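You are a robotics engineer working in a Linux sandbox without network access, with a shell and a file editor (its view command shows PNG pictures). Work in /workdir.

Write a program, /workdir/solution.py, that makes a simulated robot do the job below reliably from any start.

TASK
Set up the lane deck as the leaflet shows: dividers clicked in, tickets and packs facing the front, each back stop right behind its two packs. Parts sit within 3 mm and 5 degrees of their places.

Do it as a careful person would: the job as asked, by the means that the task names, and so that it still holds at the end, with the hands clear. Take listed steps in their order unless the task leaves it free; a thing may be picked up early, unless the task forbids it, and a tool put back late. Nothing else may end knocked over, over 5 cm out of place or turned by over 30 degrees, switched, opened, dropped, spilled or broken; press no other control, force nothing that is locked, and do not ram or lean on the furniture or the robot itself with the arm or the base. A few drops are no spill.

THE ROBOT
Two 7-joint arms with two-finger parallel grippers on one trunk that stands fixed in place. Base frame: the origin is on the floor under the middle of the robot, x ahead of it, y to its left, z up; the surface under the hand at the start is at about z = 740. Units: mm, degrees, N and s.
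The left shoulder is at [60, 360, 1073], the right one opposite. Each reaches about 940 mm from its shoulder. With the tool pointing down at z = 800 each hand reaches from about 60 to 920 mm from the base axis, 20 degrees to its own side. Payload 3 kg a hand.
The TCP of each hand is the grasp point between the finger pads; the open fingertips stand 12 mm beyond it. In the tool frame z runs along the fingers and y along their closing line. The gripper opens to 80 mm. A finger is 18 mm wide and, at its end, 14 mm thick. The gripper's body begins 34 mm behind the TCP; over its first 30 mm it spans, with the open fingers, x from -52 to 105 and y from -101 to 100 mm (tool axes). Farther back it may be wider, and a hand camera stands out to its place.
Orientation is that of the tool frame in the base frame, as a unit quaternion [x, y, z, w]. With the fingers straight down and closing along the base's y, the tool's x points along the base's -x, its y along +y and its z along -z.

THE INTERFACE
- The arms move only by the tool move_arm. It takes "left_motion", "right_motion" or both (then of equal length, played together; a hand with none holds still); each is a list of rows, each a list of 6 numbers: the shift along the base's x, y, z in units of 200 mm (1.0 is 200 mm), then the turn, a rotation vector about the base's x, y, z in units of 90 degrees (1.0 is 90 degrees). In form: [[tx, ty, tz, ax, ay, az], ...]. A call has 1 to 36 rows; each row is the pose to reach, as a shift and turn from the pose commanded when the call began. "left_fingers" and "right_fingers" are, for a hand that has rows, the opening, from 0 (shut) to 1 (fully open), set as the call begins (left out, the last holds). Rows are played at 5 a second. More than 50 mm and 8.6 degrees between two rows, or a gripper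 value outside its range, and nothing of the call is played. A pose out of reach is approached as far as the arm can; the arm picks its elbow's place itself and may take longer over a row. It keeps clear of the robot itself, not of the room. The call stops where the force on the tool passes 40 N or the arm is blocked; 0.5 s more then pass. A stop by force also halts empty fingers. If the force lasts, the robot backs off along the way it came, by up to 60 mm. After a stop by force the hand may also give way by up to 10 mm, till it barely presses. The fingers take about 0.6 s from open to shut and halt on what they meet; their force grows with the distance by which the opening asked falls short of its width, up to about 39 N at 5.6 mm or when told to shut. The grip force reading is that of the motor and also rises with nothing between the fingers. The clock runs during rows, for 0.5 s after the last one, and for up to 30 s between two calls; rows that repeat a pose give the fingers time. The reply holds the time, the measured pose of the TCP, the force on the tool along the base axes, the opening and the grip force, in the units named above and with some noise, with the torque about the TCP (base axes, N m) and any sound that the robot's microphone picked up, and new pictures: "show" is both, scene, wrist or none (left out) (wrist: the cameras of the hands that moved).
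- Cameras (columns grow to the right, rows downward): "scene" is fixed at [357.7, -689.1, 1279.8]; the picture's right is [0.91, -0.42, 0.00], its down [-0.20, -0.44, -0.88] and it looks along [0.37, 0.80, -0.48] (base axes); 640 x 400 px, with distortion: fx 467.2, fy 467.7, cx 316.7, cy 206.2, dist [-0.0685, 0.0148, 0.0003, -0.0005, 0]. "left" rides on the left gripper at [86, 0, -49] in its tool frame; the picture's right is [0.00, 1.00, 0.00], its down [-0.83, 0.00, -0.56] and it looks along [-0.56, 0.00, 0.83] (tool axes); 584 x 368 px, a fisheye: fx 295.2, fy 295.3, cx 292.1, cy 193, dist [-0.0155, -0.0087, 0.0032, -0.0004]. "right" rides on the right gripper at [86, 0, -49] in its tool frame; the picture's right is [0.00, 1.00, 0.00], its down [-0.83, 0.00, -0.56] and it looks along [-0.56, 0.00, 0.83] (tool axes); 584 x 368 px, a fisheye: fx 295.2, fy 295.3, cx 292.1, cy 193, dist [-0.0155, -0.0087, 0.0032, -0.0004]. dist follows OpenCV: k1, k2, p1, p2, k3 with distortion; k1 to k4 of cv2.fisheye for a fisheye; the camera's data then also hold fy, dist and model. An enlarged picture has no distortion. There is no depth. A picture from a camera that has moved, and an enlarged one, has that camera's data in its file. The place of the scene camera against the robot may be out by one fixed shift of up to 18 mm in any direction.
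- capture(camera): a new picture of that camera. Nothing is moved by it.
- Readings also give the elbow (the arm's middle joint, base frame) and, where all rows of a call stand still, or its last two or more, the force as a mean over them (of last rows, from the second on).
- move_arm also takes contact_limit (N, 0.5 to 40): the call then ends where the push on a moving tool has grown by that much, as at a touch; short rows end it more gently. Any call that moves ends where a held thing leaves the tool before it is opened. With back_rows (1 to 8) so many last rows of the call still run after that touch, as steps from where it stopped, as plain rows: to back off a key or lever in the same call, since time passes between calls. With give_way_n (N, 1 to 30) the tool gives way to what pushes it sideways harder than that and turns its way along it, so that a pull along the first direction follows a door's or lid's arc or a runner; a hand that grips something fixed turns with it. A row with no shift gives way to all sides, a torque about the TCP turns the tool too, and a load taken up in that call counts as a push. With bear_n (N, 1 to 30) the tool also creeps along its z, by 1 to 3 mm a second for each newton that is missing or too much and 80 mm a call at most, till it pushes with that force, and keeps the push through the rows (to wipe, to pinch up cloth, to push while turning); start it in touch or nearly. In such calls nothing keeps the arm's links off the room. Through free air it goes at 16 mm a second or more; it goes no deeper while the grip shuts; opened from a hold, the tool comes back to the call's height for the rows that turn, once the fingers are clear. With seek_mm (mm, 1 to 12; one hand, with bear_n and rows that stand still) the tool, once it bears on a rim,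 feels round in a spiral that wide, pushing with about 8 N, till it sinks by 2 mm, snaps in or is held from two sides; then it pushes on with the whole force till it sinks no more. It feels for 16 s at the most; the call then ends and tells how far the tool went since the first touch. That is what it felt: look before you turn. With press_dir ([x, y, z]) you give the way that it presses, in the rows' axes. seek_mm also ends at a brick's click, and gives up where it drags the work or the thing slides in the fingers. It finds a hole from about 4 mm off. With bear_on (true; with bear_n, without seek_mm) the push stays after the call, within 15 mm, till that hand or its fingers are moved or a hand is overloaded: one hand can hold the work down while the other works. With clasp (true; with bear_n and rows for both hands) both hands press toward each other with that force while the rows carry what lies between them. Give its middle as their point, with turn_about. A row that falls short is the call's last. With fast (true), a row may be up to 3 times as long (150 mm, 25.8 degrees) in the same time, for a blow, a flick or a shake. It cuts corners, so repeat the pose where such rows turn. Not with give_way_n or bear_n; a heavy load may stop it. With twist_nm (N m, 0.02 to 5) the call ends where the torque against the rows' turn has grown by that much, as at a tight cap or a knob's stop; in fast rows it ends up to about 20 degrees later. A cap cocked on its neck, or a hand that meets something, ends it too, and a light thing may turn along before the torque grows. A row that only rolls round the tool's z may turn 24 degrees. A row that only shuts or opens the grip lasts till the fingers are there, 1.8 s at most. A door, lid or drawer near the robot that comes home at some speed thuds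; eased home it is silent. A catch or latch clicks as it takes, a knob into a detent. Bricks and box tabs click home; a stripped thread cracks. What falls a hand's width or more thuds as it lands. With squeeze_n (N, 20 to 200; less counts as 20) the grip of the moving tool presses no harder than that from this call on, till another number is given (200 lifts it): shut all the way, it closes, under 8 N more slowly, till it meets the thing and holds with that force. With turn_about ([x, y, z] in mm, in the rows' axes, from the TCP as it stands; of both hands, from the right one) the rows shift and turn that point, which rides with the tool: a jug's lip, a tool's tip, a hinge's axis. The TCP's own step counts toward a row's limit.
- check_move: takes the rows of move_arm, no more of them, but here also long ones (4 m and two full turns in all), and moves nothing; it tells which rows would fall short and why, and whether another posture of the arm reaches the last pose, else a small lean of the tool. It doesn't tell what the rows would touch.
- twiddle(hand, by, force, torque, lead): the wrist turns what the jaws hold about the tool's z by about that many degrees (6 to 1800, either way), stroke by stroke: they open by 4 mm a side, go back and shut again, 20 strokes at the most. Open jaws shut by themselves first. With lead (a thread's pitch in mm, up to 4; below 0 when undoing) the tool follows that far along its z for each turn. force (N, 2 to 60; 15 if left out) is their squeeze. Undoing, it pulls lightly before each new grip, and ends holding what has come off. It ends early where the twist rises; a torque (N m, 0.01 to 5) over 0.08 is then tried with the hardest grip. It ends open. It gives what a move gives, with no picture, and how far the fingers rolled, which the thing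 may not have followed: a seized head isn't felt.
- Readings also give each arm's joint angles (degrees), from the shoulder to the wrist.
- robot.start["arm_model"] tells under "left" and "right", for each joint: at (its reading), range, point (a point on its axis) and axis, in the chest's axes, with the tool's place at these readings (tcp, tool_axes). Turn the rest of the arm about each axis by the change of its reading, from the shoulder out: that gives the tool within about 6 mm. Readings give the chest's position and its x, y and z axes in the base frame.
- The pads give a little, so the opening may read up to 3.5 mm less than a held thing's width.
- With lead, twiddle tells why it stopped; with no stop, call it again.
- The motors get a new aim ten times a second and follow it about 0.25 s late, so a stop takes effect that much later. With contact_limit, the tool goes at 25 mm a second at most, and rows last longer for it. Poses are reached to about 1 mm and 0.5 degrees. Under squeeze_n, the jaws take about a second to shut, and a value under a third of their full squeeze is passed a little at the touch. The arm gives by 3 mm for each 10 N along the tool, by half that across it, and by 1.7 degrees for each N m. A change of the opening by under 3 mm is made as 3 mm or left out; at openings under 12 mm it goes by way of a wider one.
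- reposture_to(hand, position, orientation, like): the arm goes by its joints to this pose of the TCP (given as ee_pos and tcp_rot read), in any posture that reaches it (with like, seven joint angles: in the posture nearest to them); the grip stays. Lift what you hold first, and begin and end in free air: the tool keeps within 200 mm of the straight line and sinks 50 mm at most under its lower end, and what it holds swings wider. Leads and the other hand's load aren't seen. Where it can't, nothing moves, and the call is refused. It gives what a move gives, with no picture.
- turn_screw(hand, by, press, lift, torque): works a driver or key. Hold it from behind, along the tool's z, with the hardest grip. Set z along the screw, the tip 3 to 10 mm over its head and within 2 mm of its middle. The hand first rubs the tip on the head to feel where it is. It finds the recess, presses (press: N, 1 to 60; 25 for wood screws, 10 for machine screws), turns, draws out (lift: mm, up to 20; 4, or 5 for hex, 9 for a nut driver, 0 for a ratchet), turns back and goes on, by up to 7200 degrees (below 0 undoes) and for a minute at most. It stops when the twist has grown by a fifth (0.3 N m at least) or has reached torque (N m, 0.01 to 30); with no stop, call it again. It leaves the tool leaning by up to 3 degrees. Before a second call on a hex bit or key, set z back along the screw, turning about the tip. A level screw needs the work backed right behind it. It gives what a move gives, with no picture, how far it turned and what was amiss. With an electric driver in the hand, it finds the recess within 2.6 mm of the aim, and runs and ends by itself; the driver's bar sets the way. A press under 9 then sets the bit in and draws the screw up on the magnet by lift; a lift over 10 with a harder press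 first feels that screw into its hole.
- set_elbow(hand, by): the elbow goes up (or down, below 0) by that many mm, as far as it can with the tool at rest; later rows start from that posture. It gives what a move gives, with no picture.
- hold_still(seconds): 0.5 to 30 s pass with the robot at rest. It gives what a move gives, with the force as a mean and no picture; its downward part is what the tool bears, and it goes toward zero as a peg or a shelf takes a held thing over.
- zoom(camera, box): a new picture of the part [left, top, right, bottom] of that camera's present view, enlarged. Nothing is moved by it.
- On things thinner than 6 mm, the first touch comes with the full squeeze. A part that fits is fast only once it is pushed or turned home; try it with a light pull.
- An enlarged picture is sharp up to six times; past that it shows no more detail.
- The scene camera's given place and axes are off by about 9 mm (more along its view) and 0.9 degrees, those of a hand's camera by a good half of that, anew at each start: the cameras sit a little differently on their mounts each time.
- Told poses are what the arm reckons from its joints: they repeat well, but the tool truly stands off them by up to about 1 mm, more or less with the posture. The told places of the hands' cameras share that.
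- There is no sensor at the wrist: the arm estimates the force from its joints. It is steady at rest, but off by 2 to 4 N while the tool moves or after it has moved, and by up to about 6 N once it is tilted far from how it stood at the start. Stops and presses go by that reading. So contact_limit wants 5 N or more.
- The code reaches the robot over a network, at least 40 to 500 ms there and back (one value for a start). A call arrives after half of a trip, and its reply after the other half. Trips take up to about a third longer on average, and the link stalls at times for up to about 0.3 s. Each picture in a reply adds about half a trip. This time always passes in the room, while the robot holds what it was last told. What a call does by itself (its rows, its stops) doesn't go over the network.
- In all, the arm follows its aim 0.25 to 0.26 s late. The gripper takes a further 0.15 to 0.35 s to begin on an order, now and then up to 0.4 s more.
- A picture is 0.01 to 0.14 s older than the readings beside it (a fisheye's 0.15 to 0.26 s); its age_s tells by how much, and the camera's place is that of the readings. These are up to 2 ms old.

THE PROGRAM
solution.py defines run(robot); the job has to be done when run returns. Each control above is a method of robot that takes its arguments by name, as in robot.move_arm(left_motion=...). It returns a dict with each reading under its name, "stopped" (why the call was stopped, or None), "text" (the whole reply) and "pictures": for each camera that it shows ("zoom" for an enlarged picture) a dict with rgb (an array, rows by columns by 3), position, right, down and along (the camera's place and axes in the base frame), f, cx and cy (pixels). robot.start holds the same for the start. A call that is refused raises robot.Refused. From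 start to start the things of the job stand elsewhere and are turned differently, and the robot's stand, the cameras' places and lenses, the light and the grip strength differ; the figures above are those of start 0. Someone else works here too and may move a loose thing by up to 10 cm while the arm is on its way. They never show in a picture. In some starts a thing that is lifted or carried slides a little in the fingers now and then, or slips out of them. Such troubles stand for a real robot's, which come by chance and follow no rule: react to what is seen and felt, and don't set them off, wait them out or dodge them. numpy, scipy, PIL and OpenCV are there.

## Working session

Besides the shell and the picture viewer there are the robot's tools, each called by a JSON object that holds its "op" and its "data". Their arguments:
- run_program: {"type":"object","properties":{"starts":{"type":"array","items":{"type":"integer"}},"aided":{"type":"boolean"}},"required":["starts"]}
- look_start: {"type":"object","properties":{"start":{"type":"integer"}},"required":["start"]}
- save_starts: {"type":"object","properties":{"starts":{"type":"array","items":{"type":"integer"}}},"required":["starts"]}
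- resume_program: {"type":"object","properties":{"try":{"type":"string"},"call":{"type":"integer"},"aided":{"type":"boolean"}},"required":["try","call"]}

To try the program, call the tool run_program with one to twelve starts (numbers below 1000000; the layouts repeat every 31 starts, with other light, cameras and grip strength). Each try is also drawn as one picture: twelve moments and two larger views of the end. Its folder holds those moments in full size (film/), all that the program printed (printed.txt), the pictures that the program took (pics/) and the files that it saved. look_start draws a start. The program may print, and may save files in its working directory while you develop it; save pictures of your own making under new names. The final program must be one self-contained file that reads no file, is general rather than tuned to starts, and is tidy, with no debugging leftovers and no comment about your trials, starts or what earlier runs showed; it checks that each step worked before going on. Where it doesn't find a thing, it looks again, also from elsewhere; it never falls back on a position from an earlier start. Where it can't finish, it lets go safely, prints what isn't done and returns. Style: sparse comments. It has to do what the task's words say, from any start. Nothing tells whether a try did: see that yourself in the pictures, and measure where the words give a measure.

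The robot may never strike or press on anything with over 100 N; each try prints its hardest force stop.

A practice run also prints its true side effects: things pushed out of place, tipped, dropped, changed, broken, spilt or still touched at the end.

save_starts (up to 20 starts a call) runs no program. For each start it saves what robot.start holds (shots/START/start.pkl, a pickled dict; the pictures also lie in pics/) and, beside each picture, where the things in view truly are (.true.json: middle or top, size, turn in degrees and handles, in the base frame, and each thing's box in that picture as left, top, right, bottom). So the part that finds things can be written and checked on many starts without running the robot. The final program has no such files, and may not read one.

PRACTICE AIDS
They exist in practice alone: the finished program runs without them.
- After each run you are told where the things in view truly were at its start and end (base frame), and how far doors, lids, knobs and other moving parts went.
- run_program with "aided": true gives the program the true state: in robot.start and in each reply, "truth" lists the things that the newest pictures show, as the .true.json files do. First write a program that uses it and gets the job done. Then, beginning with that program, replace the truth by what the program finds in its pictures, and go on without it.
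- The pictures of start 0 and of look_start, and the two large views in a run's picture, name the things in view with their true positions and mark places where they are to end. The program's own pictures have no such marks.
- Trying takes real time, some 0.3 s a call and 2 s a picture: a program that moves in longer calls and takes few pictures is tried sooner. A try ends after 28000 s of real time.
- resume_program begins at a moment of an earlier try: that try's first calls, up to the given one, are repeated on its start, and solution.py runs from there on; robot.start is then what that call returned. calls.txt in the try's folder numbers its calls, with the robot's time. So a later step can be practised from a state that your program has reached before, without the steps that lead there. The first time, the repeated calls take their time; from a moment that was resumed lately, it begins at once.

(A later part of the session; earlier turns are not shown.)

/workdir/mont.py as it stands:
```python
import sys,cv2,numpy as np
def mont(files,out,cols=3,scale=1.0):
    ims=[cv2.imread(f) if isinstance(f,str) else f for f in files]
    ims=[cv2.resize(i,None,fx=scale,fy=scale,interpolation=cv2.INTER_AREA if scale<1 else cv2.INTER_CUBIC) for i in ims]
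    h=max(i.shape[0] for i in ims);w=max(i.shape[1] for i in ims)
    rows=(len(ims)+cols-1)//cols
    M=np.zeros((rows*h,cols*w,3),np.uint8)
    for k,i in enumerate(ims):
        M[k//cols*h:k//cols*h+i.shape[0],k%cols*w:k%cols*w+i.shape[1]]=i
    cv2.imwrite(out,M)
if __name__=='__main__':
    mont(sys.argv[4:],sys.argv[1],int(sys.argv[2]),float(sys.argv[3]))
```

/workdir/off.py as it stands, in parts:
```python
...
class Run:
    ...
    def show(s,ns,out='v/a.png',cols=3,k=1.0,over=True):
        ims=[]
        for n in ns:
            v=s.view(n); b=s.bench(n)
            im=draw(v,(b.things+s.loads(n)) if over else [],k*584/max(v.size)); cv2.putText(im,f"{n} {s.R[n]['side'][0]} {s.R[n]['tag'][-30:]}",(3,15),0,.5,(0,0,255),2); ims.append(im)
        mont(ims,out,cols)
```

{"op": "run_program", "data": {"starts": [63,68,37,85], "aided": true}}

```text
start 63: the program ran to its end; ended at 888 s after 477 calls; force stops 0; side effects: none; picture: runs/022_start63/film.png
truly, at the start (base frame, mm): aloe price fence middle [778.0, 299.0, 766.0], turned -59.0 degrees; back stop middle [800.0, 184.0, 788.0], turned -59.0 degrees; aloe mini wipes pack middle [539.0, -185.0, 768.0], turned -138.0 degrees; aloe mini wipes pack middle [730.0, -335.0, 768.0], turned -60.0 degrees; peach price fence middle [812.0, 320.0, 766.0], turned -59.0 degrees; back stop middle [834.0, 205.0, 788.0], turned -59.0 degrees; peach mini wipes pack middle [693.0, -184.0, 768.0], turned -99.0 degrees; peach mini wipes pack middle [503.0, -335.0, 768.0], turned -59.0 degrees; violet price fence middle [744.0, 279.0, 766.0], turned -59.0 degrees; back stop middle [869.0, 225.0, 788.0], turned -59.0 degrees; violet mini wipes pack middle [747.0, -177.0, 768.0], turned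 91.0 degrees; violet mini wipes pack middle [618.0, -324.0, 768.0], turned -91.0 degrees; lane divider middle [610.0, 208.0, 766.0], turned -74.0 degrees; lane divider middle [618.0, 270.0, 766.0], turned -88.0 degrees; lane divider middle [581.0, 312.0, 766.0], turned -91.0 degrees; lane divider middle [612.0, 370.0, 766.0], turned -93.0 degrees
truly, at the end (base frame, mm): aloe price fence middle [555.0, 90.0, 778.0], turned -90.0 degrees; back stop middle [803.0, 186.0, 788.0], turned -59.0 degrees; aloe mini wipes pack middle [578.0, 90.0, 796.0], turned -91.0 degrees; aloe mini wipes pack middle [605.0, 90.0, 796.0], turned -90.0 degrees; peach price fence middle [555.0, 10.0, 778.0], turned -90.0 degrees; back stop middle [837.0, 207.0, 788.0], turned -59.0 degrees; peach mini wipes pack middle [629.0, 11.0, 796.0], turned -90.0 degrees; peach mini wipes pack middle [578.0, 11.0, 796.0], turned -89.0 degrees; violet price fence middle [555.0, -70.0, 778.0], turned -90.0 degrees; back stop middle [872.0, 227.0, 788.0], turned -59.0 degrees; violet mini wipes pack middle [747.0, -177.0, 768.0], turned 91.0 degrees; violet mini wipes pack middle [578.0, -70.0, 796.0], turned -90.0 degrees; lane divider middle [624.0, -30.0, 784.0], turned -90.0 degrees; lane divider middle [624.0, 130.0, 784.0], turned -90.0 degrees; lane divider middle [624.0, 50.0, 784.0], turned -90.0 degrees; lane divider middle [624.0, -110.0, 784.0], turned -90.0 degrees
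]
      confirm orange pack views[146] True [-0.9 -0.4  0.   0.  -0.  -0.4] 0.86 ERR [-0.2  0.4  0. ] y-0.9 tilt0
  grasp right <orange pack [ 692.8 -183.6  768. ] h-100 u1.00> grip(w26 at[ 0.  0. 47.] in[ 0.  0. -1.]) t=778
      confirm orange pack views[147] True [ 1.9  0.5  0.  -0.   0.  -0.1] 0.73 ERR [-0.  -1.5  0. ] y-1.1 tilt0
insert right <orange pack [-18.   0.  28.] h-90 u1.00> t=794
      deck [-0.  -0.2  0.1] 0.91 [0.2, 0.3]
      inspect views[148, 149] [-0.8 -0.4 -0.4 -0.3 -0.2  0.2] 0.81 ERR [-0.1 -0.7 -0. ] y0.3 tilt1
  ~ right   short 2.8 F [-1.7, 0.0, 3.5] gap 25.7
~ right   short 2.6 F [-1.0, -1.0, -0.5] gap 32.5
    deck [ 0.1 -0.   0. ] 0.83 [0.2, 0.3]
    confirm orange pack views[150, 151] True [-0.8  0.1 -0.  -0.3 -0.7  0.1] 0.89 ERR [-0.4  0.   0.2] y-0.2 tilt0
  CHECK orange pack 23.4 1.1 0.0 0.1 NOT SEATED
push <orange pack [628.6  11.  795.4] h-90 u1.00> <orange pack [-18.   0.  28.] h-90 u1.00> t=822
  ~ left   short 7.7 F [0.9, 0.0, 0.0] gap 80.0
  unwind t=834
the left hand did not get there
push <orange pack [628.6  11.  795.4] h-90 u1.00> <orange pack [-18.   0.  28.] h-90 u1.00> t=838
  ~ left   short 8.4 F [-0.8, -0.3, 0.3] gap 80.0
  unwind t=841
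the left hand did not get there
push <orange pack [628.6  11.  795.4] h-90 u1.00> <orange pack [-18.   0.  28.] h-90 u1.00> t=845
  ~ left   short 8.3 F [0.6, -0.7, -0.3] gap 80.0
  unwind t=849
the left hand did not get there
push <orange pack [628.6  11.  795.4] h-90 u1.00> <orange pack [-18.   0.  28.] h-90 u1.00> t=852
  ~ left   short 7.9 F [-0.4, 0.5, 1.3] gap 80.0
  unwind t=855
the left hand did not get there
push <orange pack [628.6  11.  795.4] h-90 u1.00> <orange pack [-18.   0.  28.] h-90 u1.00> t=857
  ~ left   short 8.0 F [1.0, -0.5, 0.1] gap 80.0
  unwind t=860
the left hand did not get there
push <orange pack [628.6  11.  795.4] h-90 u1.00> <orange pack [-18.   0.  28.] h-90 u1.00> t=864
  ~ left   short 7.4 F [1.5, 0.4, 0.8] gap 80.0
  unwind t=867
the left hand did not get there
push <orange pack [628.6  11.  795.4] h-90 u1.00> <orange pack [-18.   0.  28.] h-90 u1.00> t=870
  ~ left   short 8.3 F [-0.3, 0.1, 0.6] gap 80.0
  unwind t=874
the left hand did not get there
push <orange pack [628.6  11.  795.4] h-90 u1.00> <orange pack [-18.   0.  28.] h-90 u1.00> t=876
  ~ left   short 8.0 F [0.6, 1.0, -0.4] gap 80.0
  unwind t=879
the left hand did not get there
Not in place: violet pack, orange pack, back stop, back stop, back stop
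real 1267 sim 888.4 looks 152

start 68: the program ran to its end; ended at 1286 s after 785 calls; force stops 0; side effects: none; picture: runs/022_start68/film.png
truly, at the start (base frame, mm): aloe price fence middle [854.0, 308.0, 766.0], turned -78.0 degrees; back stop middle [838.0, 192.0, 788.0], turned -78.0 degrees; aloe mini wipes pack middle [488.0, -115.0, 768.0], turned -112.0 degrees; aloe mini wipes pack middle [712.0, -325.0, 768.0], turned -95.0 degrees; peach price fence middle [893.0, 316.0, 766.0], turned -78.0 degrees; back stop middle [877.0, 200.0, 788.0], turned -78.0 degrees; peach mini wipes pack middle [688.0, -223.0, 768.0], turned -96.0 degrees; peach mini wipes pack middle [492.0, -216.0, 768.0], turned 66.0 degrees; violet price fence middle [815.0, 300.0, 766.0], turned -78.0 degrees; back stop middle [916.0, 208.0, 788.0], turned -78.0 degrees; violet mini wipes pack middle [597.0, -205.0, 768.0], turned -112.0 degrees; violet mini wipes pack middle [615.0, -339.0, 768.0], turned -57.0 degrees; lane divider middle [661.0, 196.0, 766.0], turned -108.0 degrees; lane divider middle [600.0, 255.0, 766.0], turned -94.0 degrees; lane divider middle [547.0, 309.0, 766.0], turned -91.0 degrees; lane divider middle [599.0, 389.0, 766.0], turned -100.0 degrees
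truly, at the end (base frame, mm): aloe price fence middle [556.0, 90.0, 778.0], turned -90.0 degrees; back stop middle [755.0, 199.0, 788.0], turned -78.0 degrees; aloe mini wipes pack middle [578.0, 91.0, 796.0], turned -89.0 degrees; aloe mini wipes pack middle [605.0, 90.0, 796.0], turned -90.0 degrees; peach price fence middle [555.0, 10.0, 778.0], turned -90.0 degrees; back stop middle [794.0, 208.0, 788.0], turned -78.0 degrees; peach mini wipes pack middle [578.0, 11.0, 796.0], turned -89.0 degrees; peach mini wipes pack middle [606.0, 11.0, 796.0], turned -90.0 degrees; violet price fence middle [555.0, -70.0, 778.0], turned -90.0 degrees; back stop middle [832.0, 217.0, 788.0], turned -78.0 degrees; violet mini wipes pack middle [578.0, -71.0, 796.0], turned -90.0 degrees; violet mini wipes pack middle [606.0, -71.0, 796.0], turned -90.0 degrees; lane divider middle [624.0, -30.0, 784.0], turned -90.0 degrees; lane divider middle [624.0, 130.0, 784.0], turned -90.0 degrees; lane divider middle [624.0, 50.0, 784.0], turned -90.0 degrees; lane divider middle [624.0, -110.0, 784.0], turned -90.0 degrees
iews[280, 281, 282] False [0. 0. 0. 0. 0. 0.] 0.54 ERR [-131.8 -188.6   12. ] y-11.9 tilt0
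      confirm back stop views[280, 281, 282] False [0. 0. 0. 0. 0. 0.] 0.42 ERR [-131.9 -108.6   12. ] y-11.9 tilt0
    <back stop [754.2 199.2 788. ] h-78 u1.00>
    <back stop [793.7 208.5 788. ] h-79 u1.00>
    <back stop [829.4 216.  788. ] h-81 u1.00>
    rack <rack [779.7 271.4 748. ] h-78 u1.00> missing [] seated 13
pick <back stop [829.4 216.  788. ] h-81 u1.00> <back stop [  0. -80.  32.] h-90 u1.00> t=1242
      confirm back stop views[283] False [0. 0. 0. 0. 0. 0.] 0.44 ERR [-2.6 -1.  -0. ] y-3.4 tilt3
the back stop is not where it was
search [829.4 216.  788. ] t=1247
  take_stock views[284, 285, 286] [639.4  26. ] [1019.4  406. ] t=1260
      confirm back stop views[284, 285, 286] False [0. 0. 0. 0. 0. 0.] 0.49 ERR [-131.7 -268.6   12. ] y-11.9 tilt0
      confirm back stop views[284, 285, 286] False [0. 0. 0. 0. 0. 0.] 0.48 ERR [-131.8 -188.6   12. ] y-11.9 tilt0
      confirm back stop views[284, 285, 286] False [0. 0. 0. 0. 0. 0.] 0.4 ERR [-131.9 -108.6   12. ] y-11.9 tilt0
    <back stop [754.  199.3 788. ] h-78 u1.00>
    <back stop [793.3 208.7 788. ] h-79 u1.00>
    <back stop [829.4 215.9 788. ] h-81 u1.00>
    rack <rack [779.7 271.4 748. ] h-78 u1.00> missing [] seated 13
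pick <back stop [829.4 215.9 788. ] h-81 u1.00> <back stop [  0. -80.  32.] h-90 u1.00> t=1260
      confirm back stop views[287] False [0. 0. 0. 0. 0. 0.] 0.39 ERR [-2.6 -1.1 -0. ] y-3.1 tilt3
the back stop is not where it was
search [829.4 215.9 788. ] t=1265
  take_stock views[288, 289, 290] [639.4  25.9] [1019.4  405.9] t=1276
      confirm back stop views[288, 289, 290] False [0. 0. 0. 0. 0. 0.] 0.37 ERR [-131.7 -268.6   12. ] y-11.9 tilt0
      confirm back stop views[288, 289, 290] False [0. 0. 0. 0. 0. 0.] 0.52 ERR [-131.8 -188.6   12. ] y-11.9 tilt0
      confirm back stop views[288, 289, 290] False [0. 0. 0. 0. 0. 0.] 0.39 ERR [-131.9 -108.6   12. ] y-11.9 tilt0
    <back stop [754.1 199.4 788. ] h-78 u1.00>
    <back stop [793.3 208.8 788. ] h-79 u1.00>
    <back stop [829.4 216.2 788. ] h-81 u1.00>
    rack <rack [779.8 271.6 748. ] h-78 u1.00> missing [] seated 13
pick <back stop [829.4 216.2 788. ] h-81 u1.00> <back stop [  0. -80.  32.] h-90 u1.00> t=1276
      confirm back stop views[291] False [0. 0. 0. 0. 0. 0.] 0.43 ERR [-2.6 -0.8 -0. ] y-2.9 tilt3
the back stop is not where it was
Not in place: back stop, back stop, back stop
real 1953 sim 1286.5 looks 292

start 37: the program ran to its end; ended at 1428 s after 876 calls; force stops 0; side effects: ld stop2 is still touched; picture: runs/022_start37/film.png
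truly, at the start (base frame, mm): aloe price fence middle [854.0, 307.0, 766.0], turned -78.0 degrees; back stop middle [838.0, 192.0, 788.0], turned -78.0 degrees; aloe mini wipes pack middle [488.0, -115.0, 768.0], turned -112.0 degrees; aloe mini wipes pack middle [712.0, -325.0, 768.0], turned -95.0 degrees; peach price fence middle [894.0, 316.0, 766.0], turned -78.0 degrees; back stop middle [877.0, 200.0, 788.0], turned -78.0 degrees; peach mini wipes pack middle [688.0, -223.0, 768.0], turned -96.0 degrees; peach mini wipes pack middle [492.0, -216.0, 768.0], turned 66.0 degrees; violet price fence middle [815.0, 299.0, 766.0], turned -78.0 degrees; back stop middle [916.0, 208.0, 788.0], turned -78.0 degrees; violet mini wipes pack middle [597.0, -205.0, 768.0], turned -112.0 degrees; violet mini wipes pack middle [615.0, -340.0, 768.0], turned -57.0 degrees; lane divider middle [661.0, 195.0, 766.0], turned -108.0 degrees; lane divider middle [600.0, 255.0, 766.0], turned -94.0 degrees; lane divider middle [547.0, 309.0, 766.0], turned -91.0 degrees; lane divider middle [600.0, 389.0, 766.0], turned -100.0 degrees
truly, at the end (base frame, mm): aloe price fence middle [556.0, 91.0, 778.0], turned -90.0 degrees; back stop middle [753.0, 203.0, 788.0], turned -81.0 degrees; aloe mini wipes pack middle [578.0, 90.0, 796.0], turned -90.0 degrees; aloe mini wipes pack middle [606.0, 90.0, 796.0], turned -90.0 degrees; peach price fence middle [555.0, 10.0, 778.0], turned -90.0 degrees; back stop middle [792.0, 209.0, 788.0], turned -81.0 degrees; peach mini wipes pack middle [576.0, 11.0, 796.0], turned -89.0 degrees; peach mini wipes pack middle [606.0, 10.0, 796.0], turned -90.0 degrees; violet price fence middle [555.0, -70.0, 778.0], turned -90.0 degrees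; back stop middle [623.0, -72.0, 878.0], turned -89.0 degrees; violet mini wipes pack middle [578.0, -72.0, 796.0], turned -90.0 degrees; violet mini wipes pack middle [606.0, -71.0, 796.0], turned -90.0 degrees; lane divider middle [624.0, -30.0, 784.0], turned -90.0 degrees; lane divider middle [624.0, 130.0, 784.0], turned -90.0 degrees; lane divider middle [624.0, 50.0, 784.0], turned -90.0 degrees; lane divider middle [623.0, -110.0, 784.0], turned -90.0 degrees
9 [0.1, 0.1]
      inspect views[295, 296] [-0.8 -0.1 -0.2  0.1  0.3  0.2] 0.78 ERR [-1.1  1.3 -2.1] y-1.9 tilt1
  ~ left stopped in row 7 (left hand): the force on the tool changed by as much  short 9.0 F [1.7, -0.3, 1.9] gap 3.1
the back stop does not go into its place
insert left <back stop [  0. -80.  32.] h-90 u1.00> t=1366
      deck [-0.2  0.2 -0. ] 0.92 [0.1, 0.1]
      inspect views[297, 298] [-1.6  0.  -0.2 -0.1  1.   0.5] 0.84 ERR [-1.   1.8 -2.5] y-1.4 tilt1
      deck [ 0.2 -0.   0. ] 0.94 [0.1, 0.1]
      inspect views[299, 300] [ 1.7  0.7  1.   0.4 -1.8 -0.2] 0.81 ERR [-0.3  1.9 -1.2] y-0.9 tilt2
      deck [0.  0.5 0. ] 0.96 [0.2, 0.2]
      inspect views[301, 302] [ 0.9 -0.2 -0.1  0.  -0.2 -0.4] 0.75 ERR [-1.   1.  -1.5] y-1.4 tilt0
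  ~ left stopped in row 7 (left hand): the force on the tool changed by as much  short 9.6 F [1.9, -1.3, 1.9] gap 3.1
      deck [-0.1 -0.4 -0. ] 0.93 [0.1, 0.1]
      inspect views[303, 304] [-1.3 -0.4 -0.8 -0.3  0.8 -0. ] 0.75 ERR [-0.5  1.3 -2.3] y-2.0 tilt0
  ~ left stopped in row 7 (left hand): the force on the tool changed by as much  short 9.2 F [1.2, -1.7, 0.6] gap 3.1
      deck [0.  0.2 0. ] 0.94 [0.1, 0.1]
      inspect views[305, 306] [-0.2 -0.4  0.3 -0.1 -0.1  0.2] 0.74 ERR [-0.7  1.8 -1.9] y-1.7 tilt1
  ~ left stopped in row 7 (left hand): the force on the tool changed by as much  short 10.7 F [1.0, -0.5, 1.1] gap 3.1
      deck [-0.1 -0.   0. ] 0.97 [0.1, 0.1]
      inspect views[307, 308] [ 0.6 -0.  -0.1 -0.1 -0.2 -0.2] 0.76 ERR [-0.6  1.  -1.4] y-1.9 tilt1
      deck [0.1 0.1 0. ] 0.91 [0.1, 0.1]
      inspect views[309, 310] [-0.7  0.4 -0.1  0.2  0.2  0.2] 0.76 ERR [-1.4  2.1 -1.5] y-1.8 tilt1
  ~ left stopped in row 8 (left hand): the force on the tool changed by as much  short 8.7 F [-0.5, -1.0, 0.9] gap 3.1
      deck [ 0.  -0.4 -0.1] 0.9 [0.1, 0.1]
      inspect views[311, 312] [ 0.9  0.   0.1  0.   0.2 -0.2] 0.75 ERR [-0.5  1.2 -1.2] y-1.4 tilt0
  ~ left stopped in row 7 (left hand): the force on the tool changed by as much  short 10.0 F [-0.6, -1.7, 1.4] gap 3.1
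      deck [-0.2  0.2  0.1] 0.96 [0.2, 0.2]
      inspect views[313, 314] [-0.9 -0.2  0.3 -0.2  0.1  0.2] 0.76 ERR [-0.6  1.8 -1.7] y-1.7 tilt0
  ~ left stopped in row 7 (left hand): the force on the tool changed by as much  short 10.2 F [1.6, 0.3, 1.0] gap 3.1
the back stop does not go into its place
put_down left t=1423
the left hand finds no free way
Not in place: back stop, back stop, back stop
real 2198 sim 1427.9 looks 315

start 85: the program ran to its end; ended at 428 s after 213 calls; force stops 0; side effects: ld fence2 is still touched; picture: runs/022_start85/film.png
truly, at the start (base frame, mm): aloe price fence middle [771.0, 145.0, 766.0], turned -81.0 degrees; back stop middle [749.0, 30.0, 788.0], turned -81.0 degrees; aloe mini wipes pack middle [595.0, -338.0, 768.0], turned 65.0 degrees; aloe mini wipes pack middle [790.0, -402.0, 768.0], turned -83.0 degrees; peach price fence middle [811.0, 151.0, 766.0], turned -81.0 degrees; back stop middle [789.0, 36.0, 788.0], turned -81.0 degrees; peach mini wipes pack middle [669.0, -296.0, 768.0], turned -103.0 degrees; peach mini wipes pack middle [489.0, -409.0, 768.0], turned -115.0 degrees; violet price fence middle [732.0, 139.0, 766.0], turned -81.0 degrees; back stop middle [828.0, 42.0, 788.0], turned -81.0 degrees; violet mini wipes pack middle [806.0, -303.0, 768.0], turned -85.0 degrees; violet mini wipes pack middle [554.0, -455.0, 768.0], turned -77.0 degrees; lane divider middle [557.0, 117.0, 766.0], turned -88.0 degrees; lane divider middle [523.0, 85.0, 766.0], turned -90.0 degrees; lane divider middle [555.0, 174.0, 766.0], turned -67.0 degrees; lane divider middle [674.0, 276.0, 766.0], turned -118.0 degrees
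truly, at the end (base frame, mm): aloe price fence middle [743.0, 154.0, 766.0], turned -82.0 degrees; back stop middle [720.0, 40.0, 788.0], turned -82.0 degrees; aloe mini wipes pack middle [595.0, -338.0, 768.0], turned 65.0 degrees; aloe mini wipes pack middle [790.0, -402.0, 768.0], turned -83.0 degrees; peach price fence middle [783.0, 160.0, 766.0], turned -82.0 degrees; back stop middle [759.0, 45.0, 788.0], turned -82.0 degrees; peach mini wipes pack middle [669.0, -296.0, 768.0], turned -103.0 degrees; peach mini wipes pack middle [489.0, -409.0, 768.0], turned -115.0 degrees; violet price fence middle [555.0, -171.0, 855.0], turned -90.0 degrees; back stop middle [799.0, 51.0, 788.0], turned -82.0 degrees; violet mini wipes pack middle [806.0, -303.0, 768.0], turned -85.0 degrees; violet mini wipes pack middle [554.0, -455.0, 768.0], turned -77.0 degrees; lane divider middle [624.0, -50.0, 784.0], turned -90.0 degrees; lane divider middle [624.0, 30.0, 784.0], turned -90.0 degrees; lane divider middle [624.0, -210.0, 784.0], turned -90.0 degrees; lane divider middle [624.0, -130.0, 784.0], turned -90.0 degrees
0.2  0.2] y0.1 tilt0
  CHECK divider 0.0 0.0 0.0 0.0 seated
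slide_rack [-28.2  10.2   0. ] t=303
      confirm violet price fence views[48] True [-0.3  0.7 -0.   0.  -0.  -0. ] 0.92 ERR [ 0.3  0.2 -0. ] y-0.2 tilt0
  grasp left <violet price fence [732.3 139.2 766. ] h-81 u1.00> grip(w4 at[ 0.  0. 31.] in[ 0.  0. -1.]) t=306
      confirm violet price fence views[49] True [-1.5 -0.4 -0.  -0.   0.   0.1] 0.93 ERR [-0.3  1.6 -0. ] y-0.1 tilt0
pick <violet price fence [703.2 150.2 765.8] h-81 u1.00> <violet price fence [-68. -80.  10.] h-90 u1.00> t=326
      confirm violet price fence views[50] True [ 1.4  0.5  0.   0.  -0.   0. ] 0.98 ERR [ 0.9  0.8 -0.2] y-0.2 tilt0
  grasp left <violet price fence [703.9 148.8 765.8] h-81 u1.00> grip(w4 at[-2.3  0.  31.3] in[-0.3  0.  -1. ]) t=330
      confirm violet price fence views[51] True [-1.  -0.3 -0.   0.   0.  -0. ] 1.0 ERR [ 0.5  1.8 -0.2] y-0.2 tilt0
insert left <violet price fence [-68. -80.  10.] h-90 u1.00> t=346
  ~ right   short 13.1 F [-1.2, 2.3, -1.0] gap 79.7
  unwind t=360
the right hand did not get there
insert left <violet price fence [-68. -80.  10.] h-90 u1.00> t=364
  ~ right   short 12.7 F [-0.3, 1.6, 3.3] gap 79.7
  unwind t=369
the right hand did not get there
insert left <violet price fence [-68. -80.  10.] h-90 u1.00> t=374
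  ~ right   short 11.7 F [-1.2, 1.8, -0.5] gap 79.7
  unwind t=378
the right hand did not get there
insert left <violet price fence [-68. -80.  10.] h-90 u1.00> t=383
  ~ right   short 11.3 F [-0.8, 1.4, 0.3] gap 79.7
  unwind t=387
the right hand did not get there
insert left <violet price fence [-68. -80.  10.] h-90 u1.00> t=392
  ~ right   short 12.4 F [-1.7, 0.2, -0.1] gap 79.7
  unwind t=396
the right hand did not get there
insert left <violet price fence [-68. -80.  10.] h-90 u1.00> t=401
  ~ right   short 12.1 F [-0.7, 2.5, 1.2] gap 79.7
  unwind t=406
the right hand did not get there
insert left <violet price fence [-68. -80.  10.] h-90 u1.00> t=410
  ~ right   short 8.9 F [-3.0, 1.0, 1.8] gap 79.7
  unwind t=414
the right hand did not get there
insert left <violet price fence [-68. -80.  10.] h-90 u1.00> t=419
  ~ right   short 11.1 F [0.3, 1.5, 0.2] gap 79.7
  unwind t=424
the right hand did not get there
put_down left t=428
the left hand finds no free way
Not in place: violet price fence, orange price fence, green price fence, violet pack, orange pack, green pack, violet pack, orange pack, green pack, back stop, back stop, back stop
real 607 sim 428.0 looks 52
```

```bash
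cd /workdir && grep -n "back stop" runs/022_start37/printed.txt | grep -v "^.*<back stop.*u1.00>$" | head -30 | cut -c1-200; sed -n '/^insert left <back stop/,$p' runs/022_start37/printed.txt | head -24 | cut -c1-200; python - <<'EOF'
from off import *
R=Run('022_start37')
R.show([299,300,301,302],cols=2,k=1.3)
EOF
```

```text
285:pick <back stop [836.6 216.9 788. ] h-78 u1.00> <back stop [  0. -80.  32.] h-90 u1.00> t=885
286:      confirm back stop views[141] True [ 1.1 -3.4  0.  -0.  -0.  -2.5] 0.65 ERR [ 0.5 -1.9 -0. ] y-0.4 tilt0
287:  grasp left <back stop [833.5 215.1 788. ] h-80 u1.00> grip(w3 at[ 0.   0.  81.5] in[ 0.  0. -1.]) t=890
288:      confirm back stop views[142] True [-2.3 -1.8  0.  -0.   0.  -1.7] 0.85 ERR [-1.7  0.1 -0. ] y-2.1 tilt0
289:insert left <back stop [  0. -80.  32.] h-90 u1.00> t=905
314:the back stop does not go into its place
315:insert left <back stop [  0. -80.  32.] h-90 u1.00> t=971
340:the back stop does not go into its place
341:insert left <back stop [  0. -80.  32.] h-90 u1.00> t=1024
368:the back stop does not go into its place
369:insert left <back stop [  0. -80.  32.] h-90 u1.00> t=1080
396:the back stop does not go into its place
397:insert left <back stop [  0. -80.  32.] h-90 u1.00> t=1136
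424:the back stop does not go into its place
425:insert left <back stop [  0. -80.  32.] h-90 u1.00> t=1193
454:the back stop does not go into its place
455:insert left <back stop [  0. -80.  32.] h-90 u1.00> t=1253
480:the back stop does not go into its place
481:insert left <back stop [  0. -80.  32.] h-90 u1.00> t=1310
506:the back stop does not go into its place
507:insert left <back stop [  0. -80.  32.] h-90 u1.00> t=1366
532:the back stop does not go into its place
535:Not in place: back stop, back stop, back stop
insert left <back stop [  0. -80.  32.] h-90 u1.00> t=905
      deck [-1.   0.4  0. ] 0.94 [0.1, 0.1]
      inspect views[143, 144] [-1.7  0.4 -1.6  0.3  0.1 -0.3] 0.8 ERR [-1.2  1.7 -1.7] y0.1 tilt0
      deck [ 0.6 -0.5  0.1] 0.92 [0.3, 0.3]
      inspect views[145, 146] [ 1.5 -0.8  0.4 -0.5  0.2 -1.4] 0.77 ERR [-1.1  0.2 -0.7] y-1.3 tilt0
      deck [-0.2  0.2 -0. ] 0.91 [0.1, 0.1]
      inspect views[147, 148] [-1.1 -0.  -0.6 -0.   0.  -0.1] 0.76 ERR [-0.6  1.8 -1.5] y-2.0 tilt0
  ~ left stopped in row 7 (left hand): the force on the tool changed by as much  short 8.9 F [2.0, -2.1, 1.6] gap 3.1
      deck [ 0.2 -0.1 -0. ] 0.94 [0.1, 0.1]
      inspect views[149, 150] [-0.  -0.5  0.1 -0.3 -0.9 -0. ] 0.85 ERR [-1.1  2.7 -1.7] y-2.1 tilt0
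  ~ left stopped in row 7 (left hand): the force on the tool changed by as much  short 10.3 F [0.4, -0.8, 1.1] gap 3.1
      deck [-0.   0.3  0. ] 0.94 [0.1, 0.1]
      inspect views[151, 152] [ 0.7 -0.1 -0.  -0.2  0.8 -0.1] 0.76 ERR [-0.5  0.8 -1.5] y-1.9 tilt1
      deck [-0.2  0.   0. ] 0.94 [0.1, 0.1]
      inspect views[153, 154] [-0.8 -0.2 -0.5  0.1  0.3 -0.1] 0.76 ERR [-0.6  1.8 -2.1] y-2.3 tilt0
  ~ left stopped in row 7 (left hand): the force on the tool changed by as much  short 9.5 F [1.2, -1.0, 0.1] gap 3.1
      deck [ 0.1 -0.   0. ] 0.94 [0.1, 0.1]
      inspect views[155, 156] [ 0.3  0.3  0.4  0.1 -0.1 -0.1] 0.74 ERR [-0.5  1.2 -1.7] y-2.3 tilt1
  ~ left stopped in row 7 (left hand): the force on the tool changed by as much  short 8.9 F [2.1, -1.9, 0.8] gap 3.1
      deck [ 0.1  0.1 -0. ] 0.94 [0.1, 0.1]
      inspect views[157, 158] [-0.7 -0.2 -0.1 -0.2  0.1  0.3] 0.78 ERR [-0.7  1.8 -1.6] y-1.7 tilt1
  ~ left stopped in row 7 (left hand): the force on the tool changed by as much  short 9.5 F [1.6, -0.2, 1.2] gap 3.1
      deck [-0.1 -0.3 -0. ] 0.88 [0.2, 0.2]
      inspect views[159, 160] [ 0.3  0.  -0.1  0.1 -0.3  0. ] 0.77 ERR [-0.5  1.6 -1.2] y-1.2 tilt0
```

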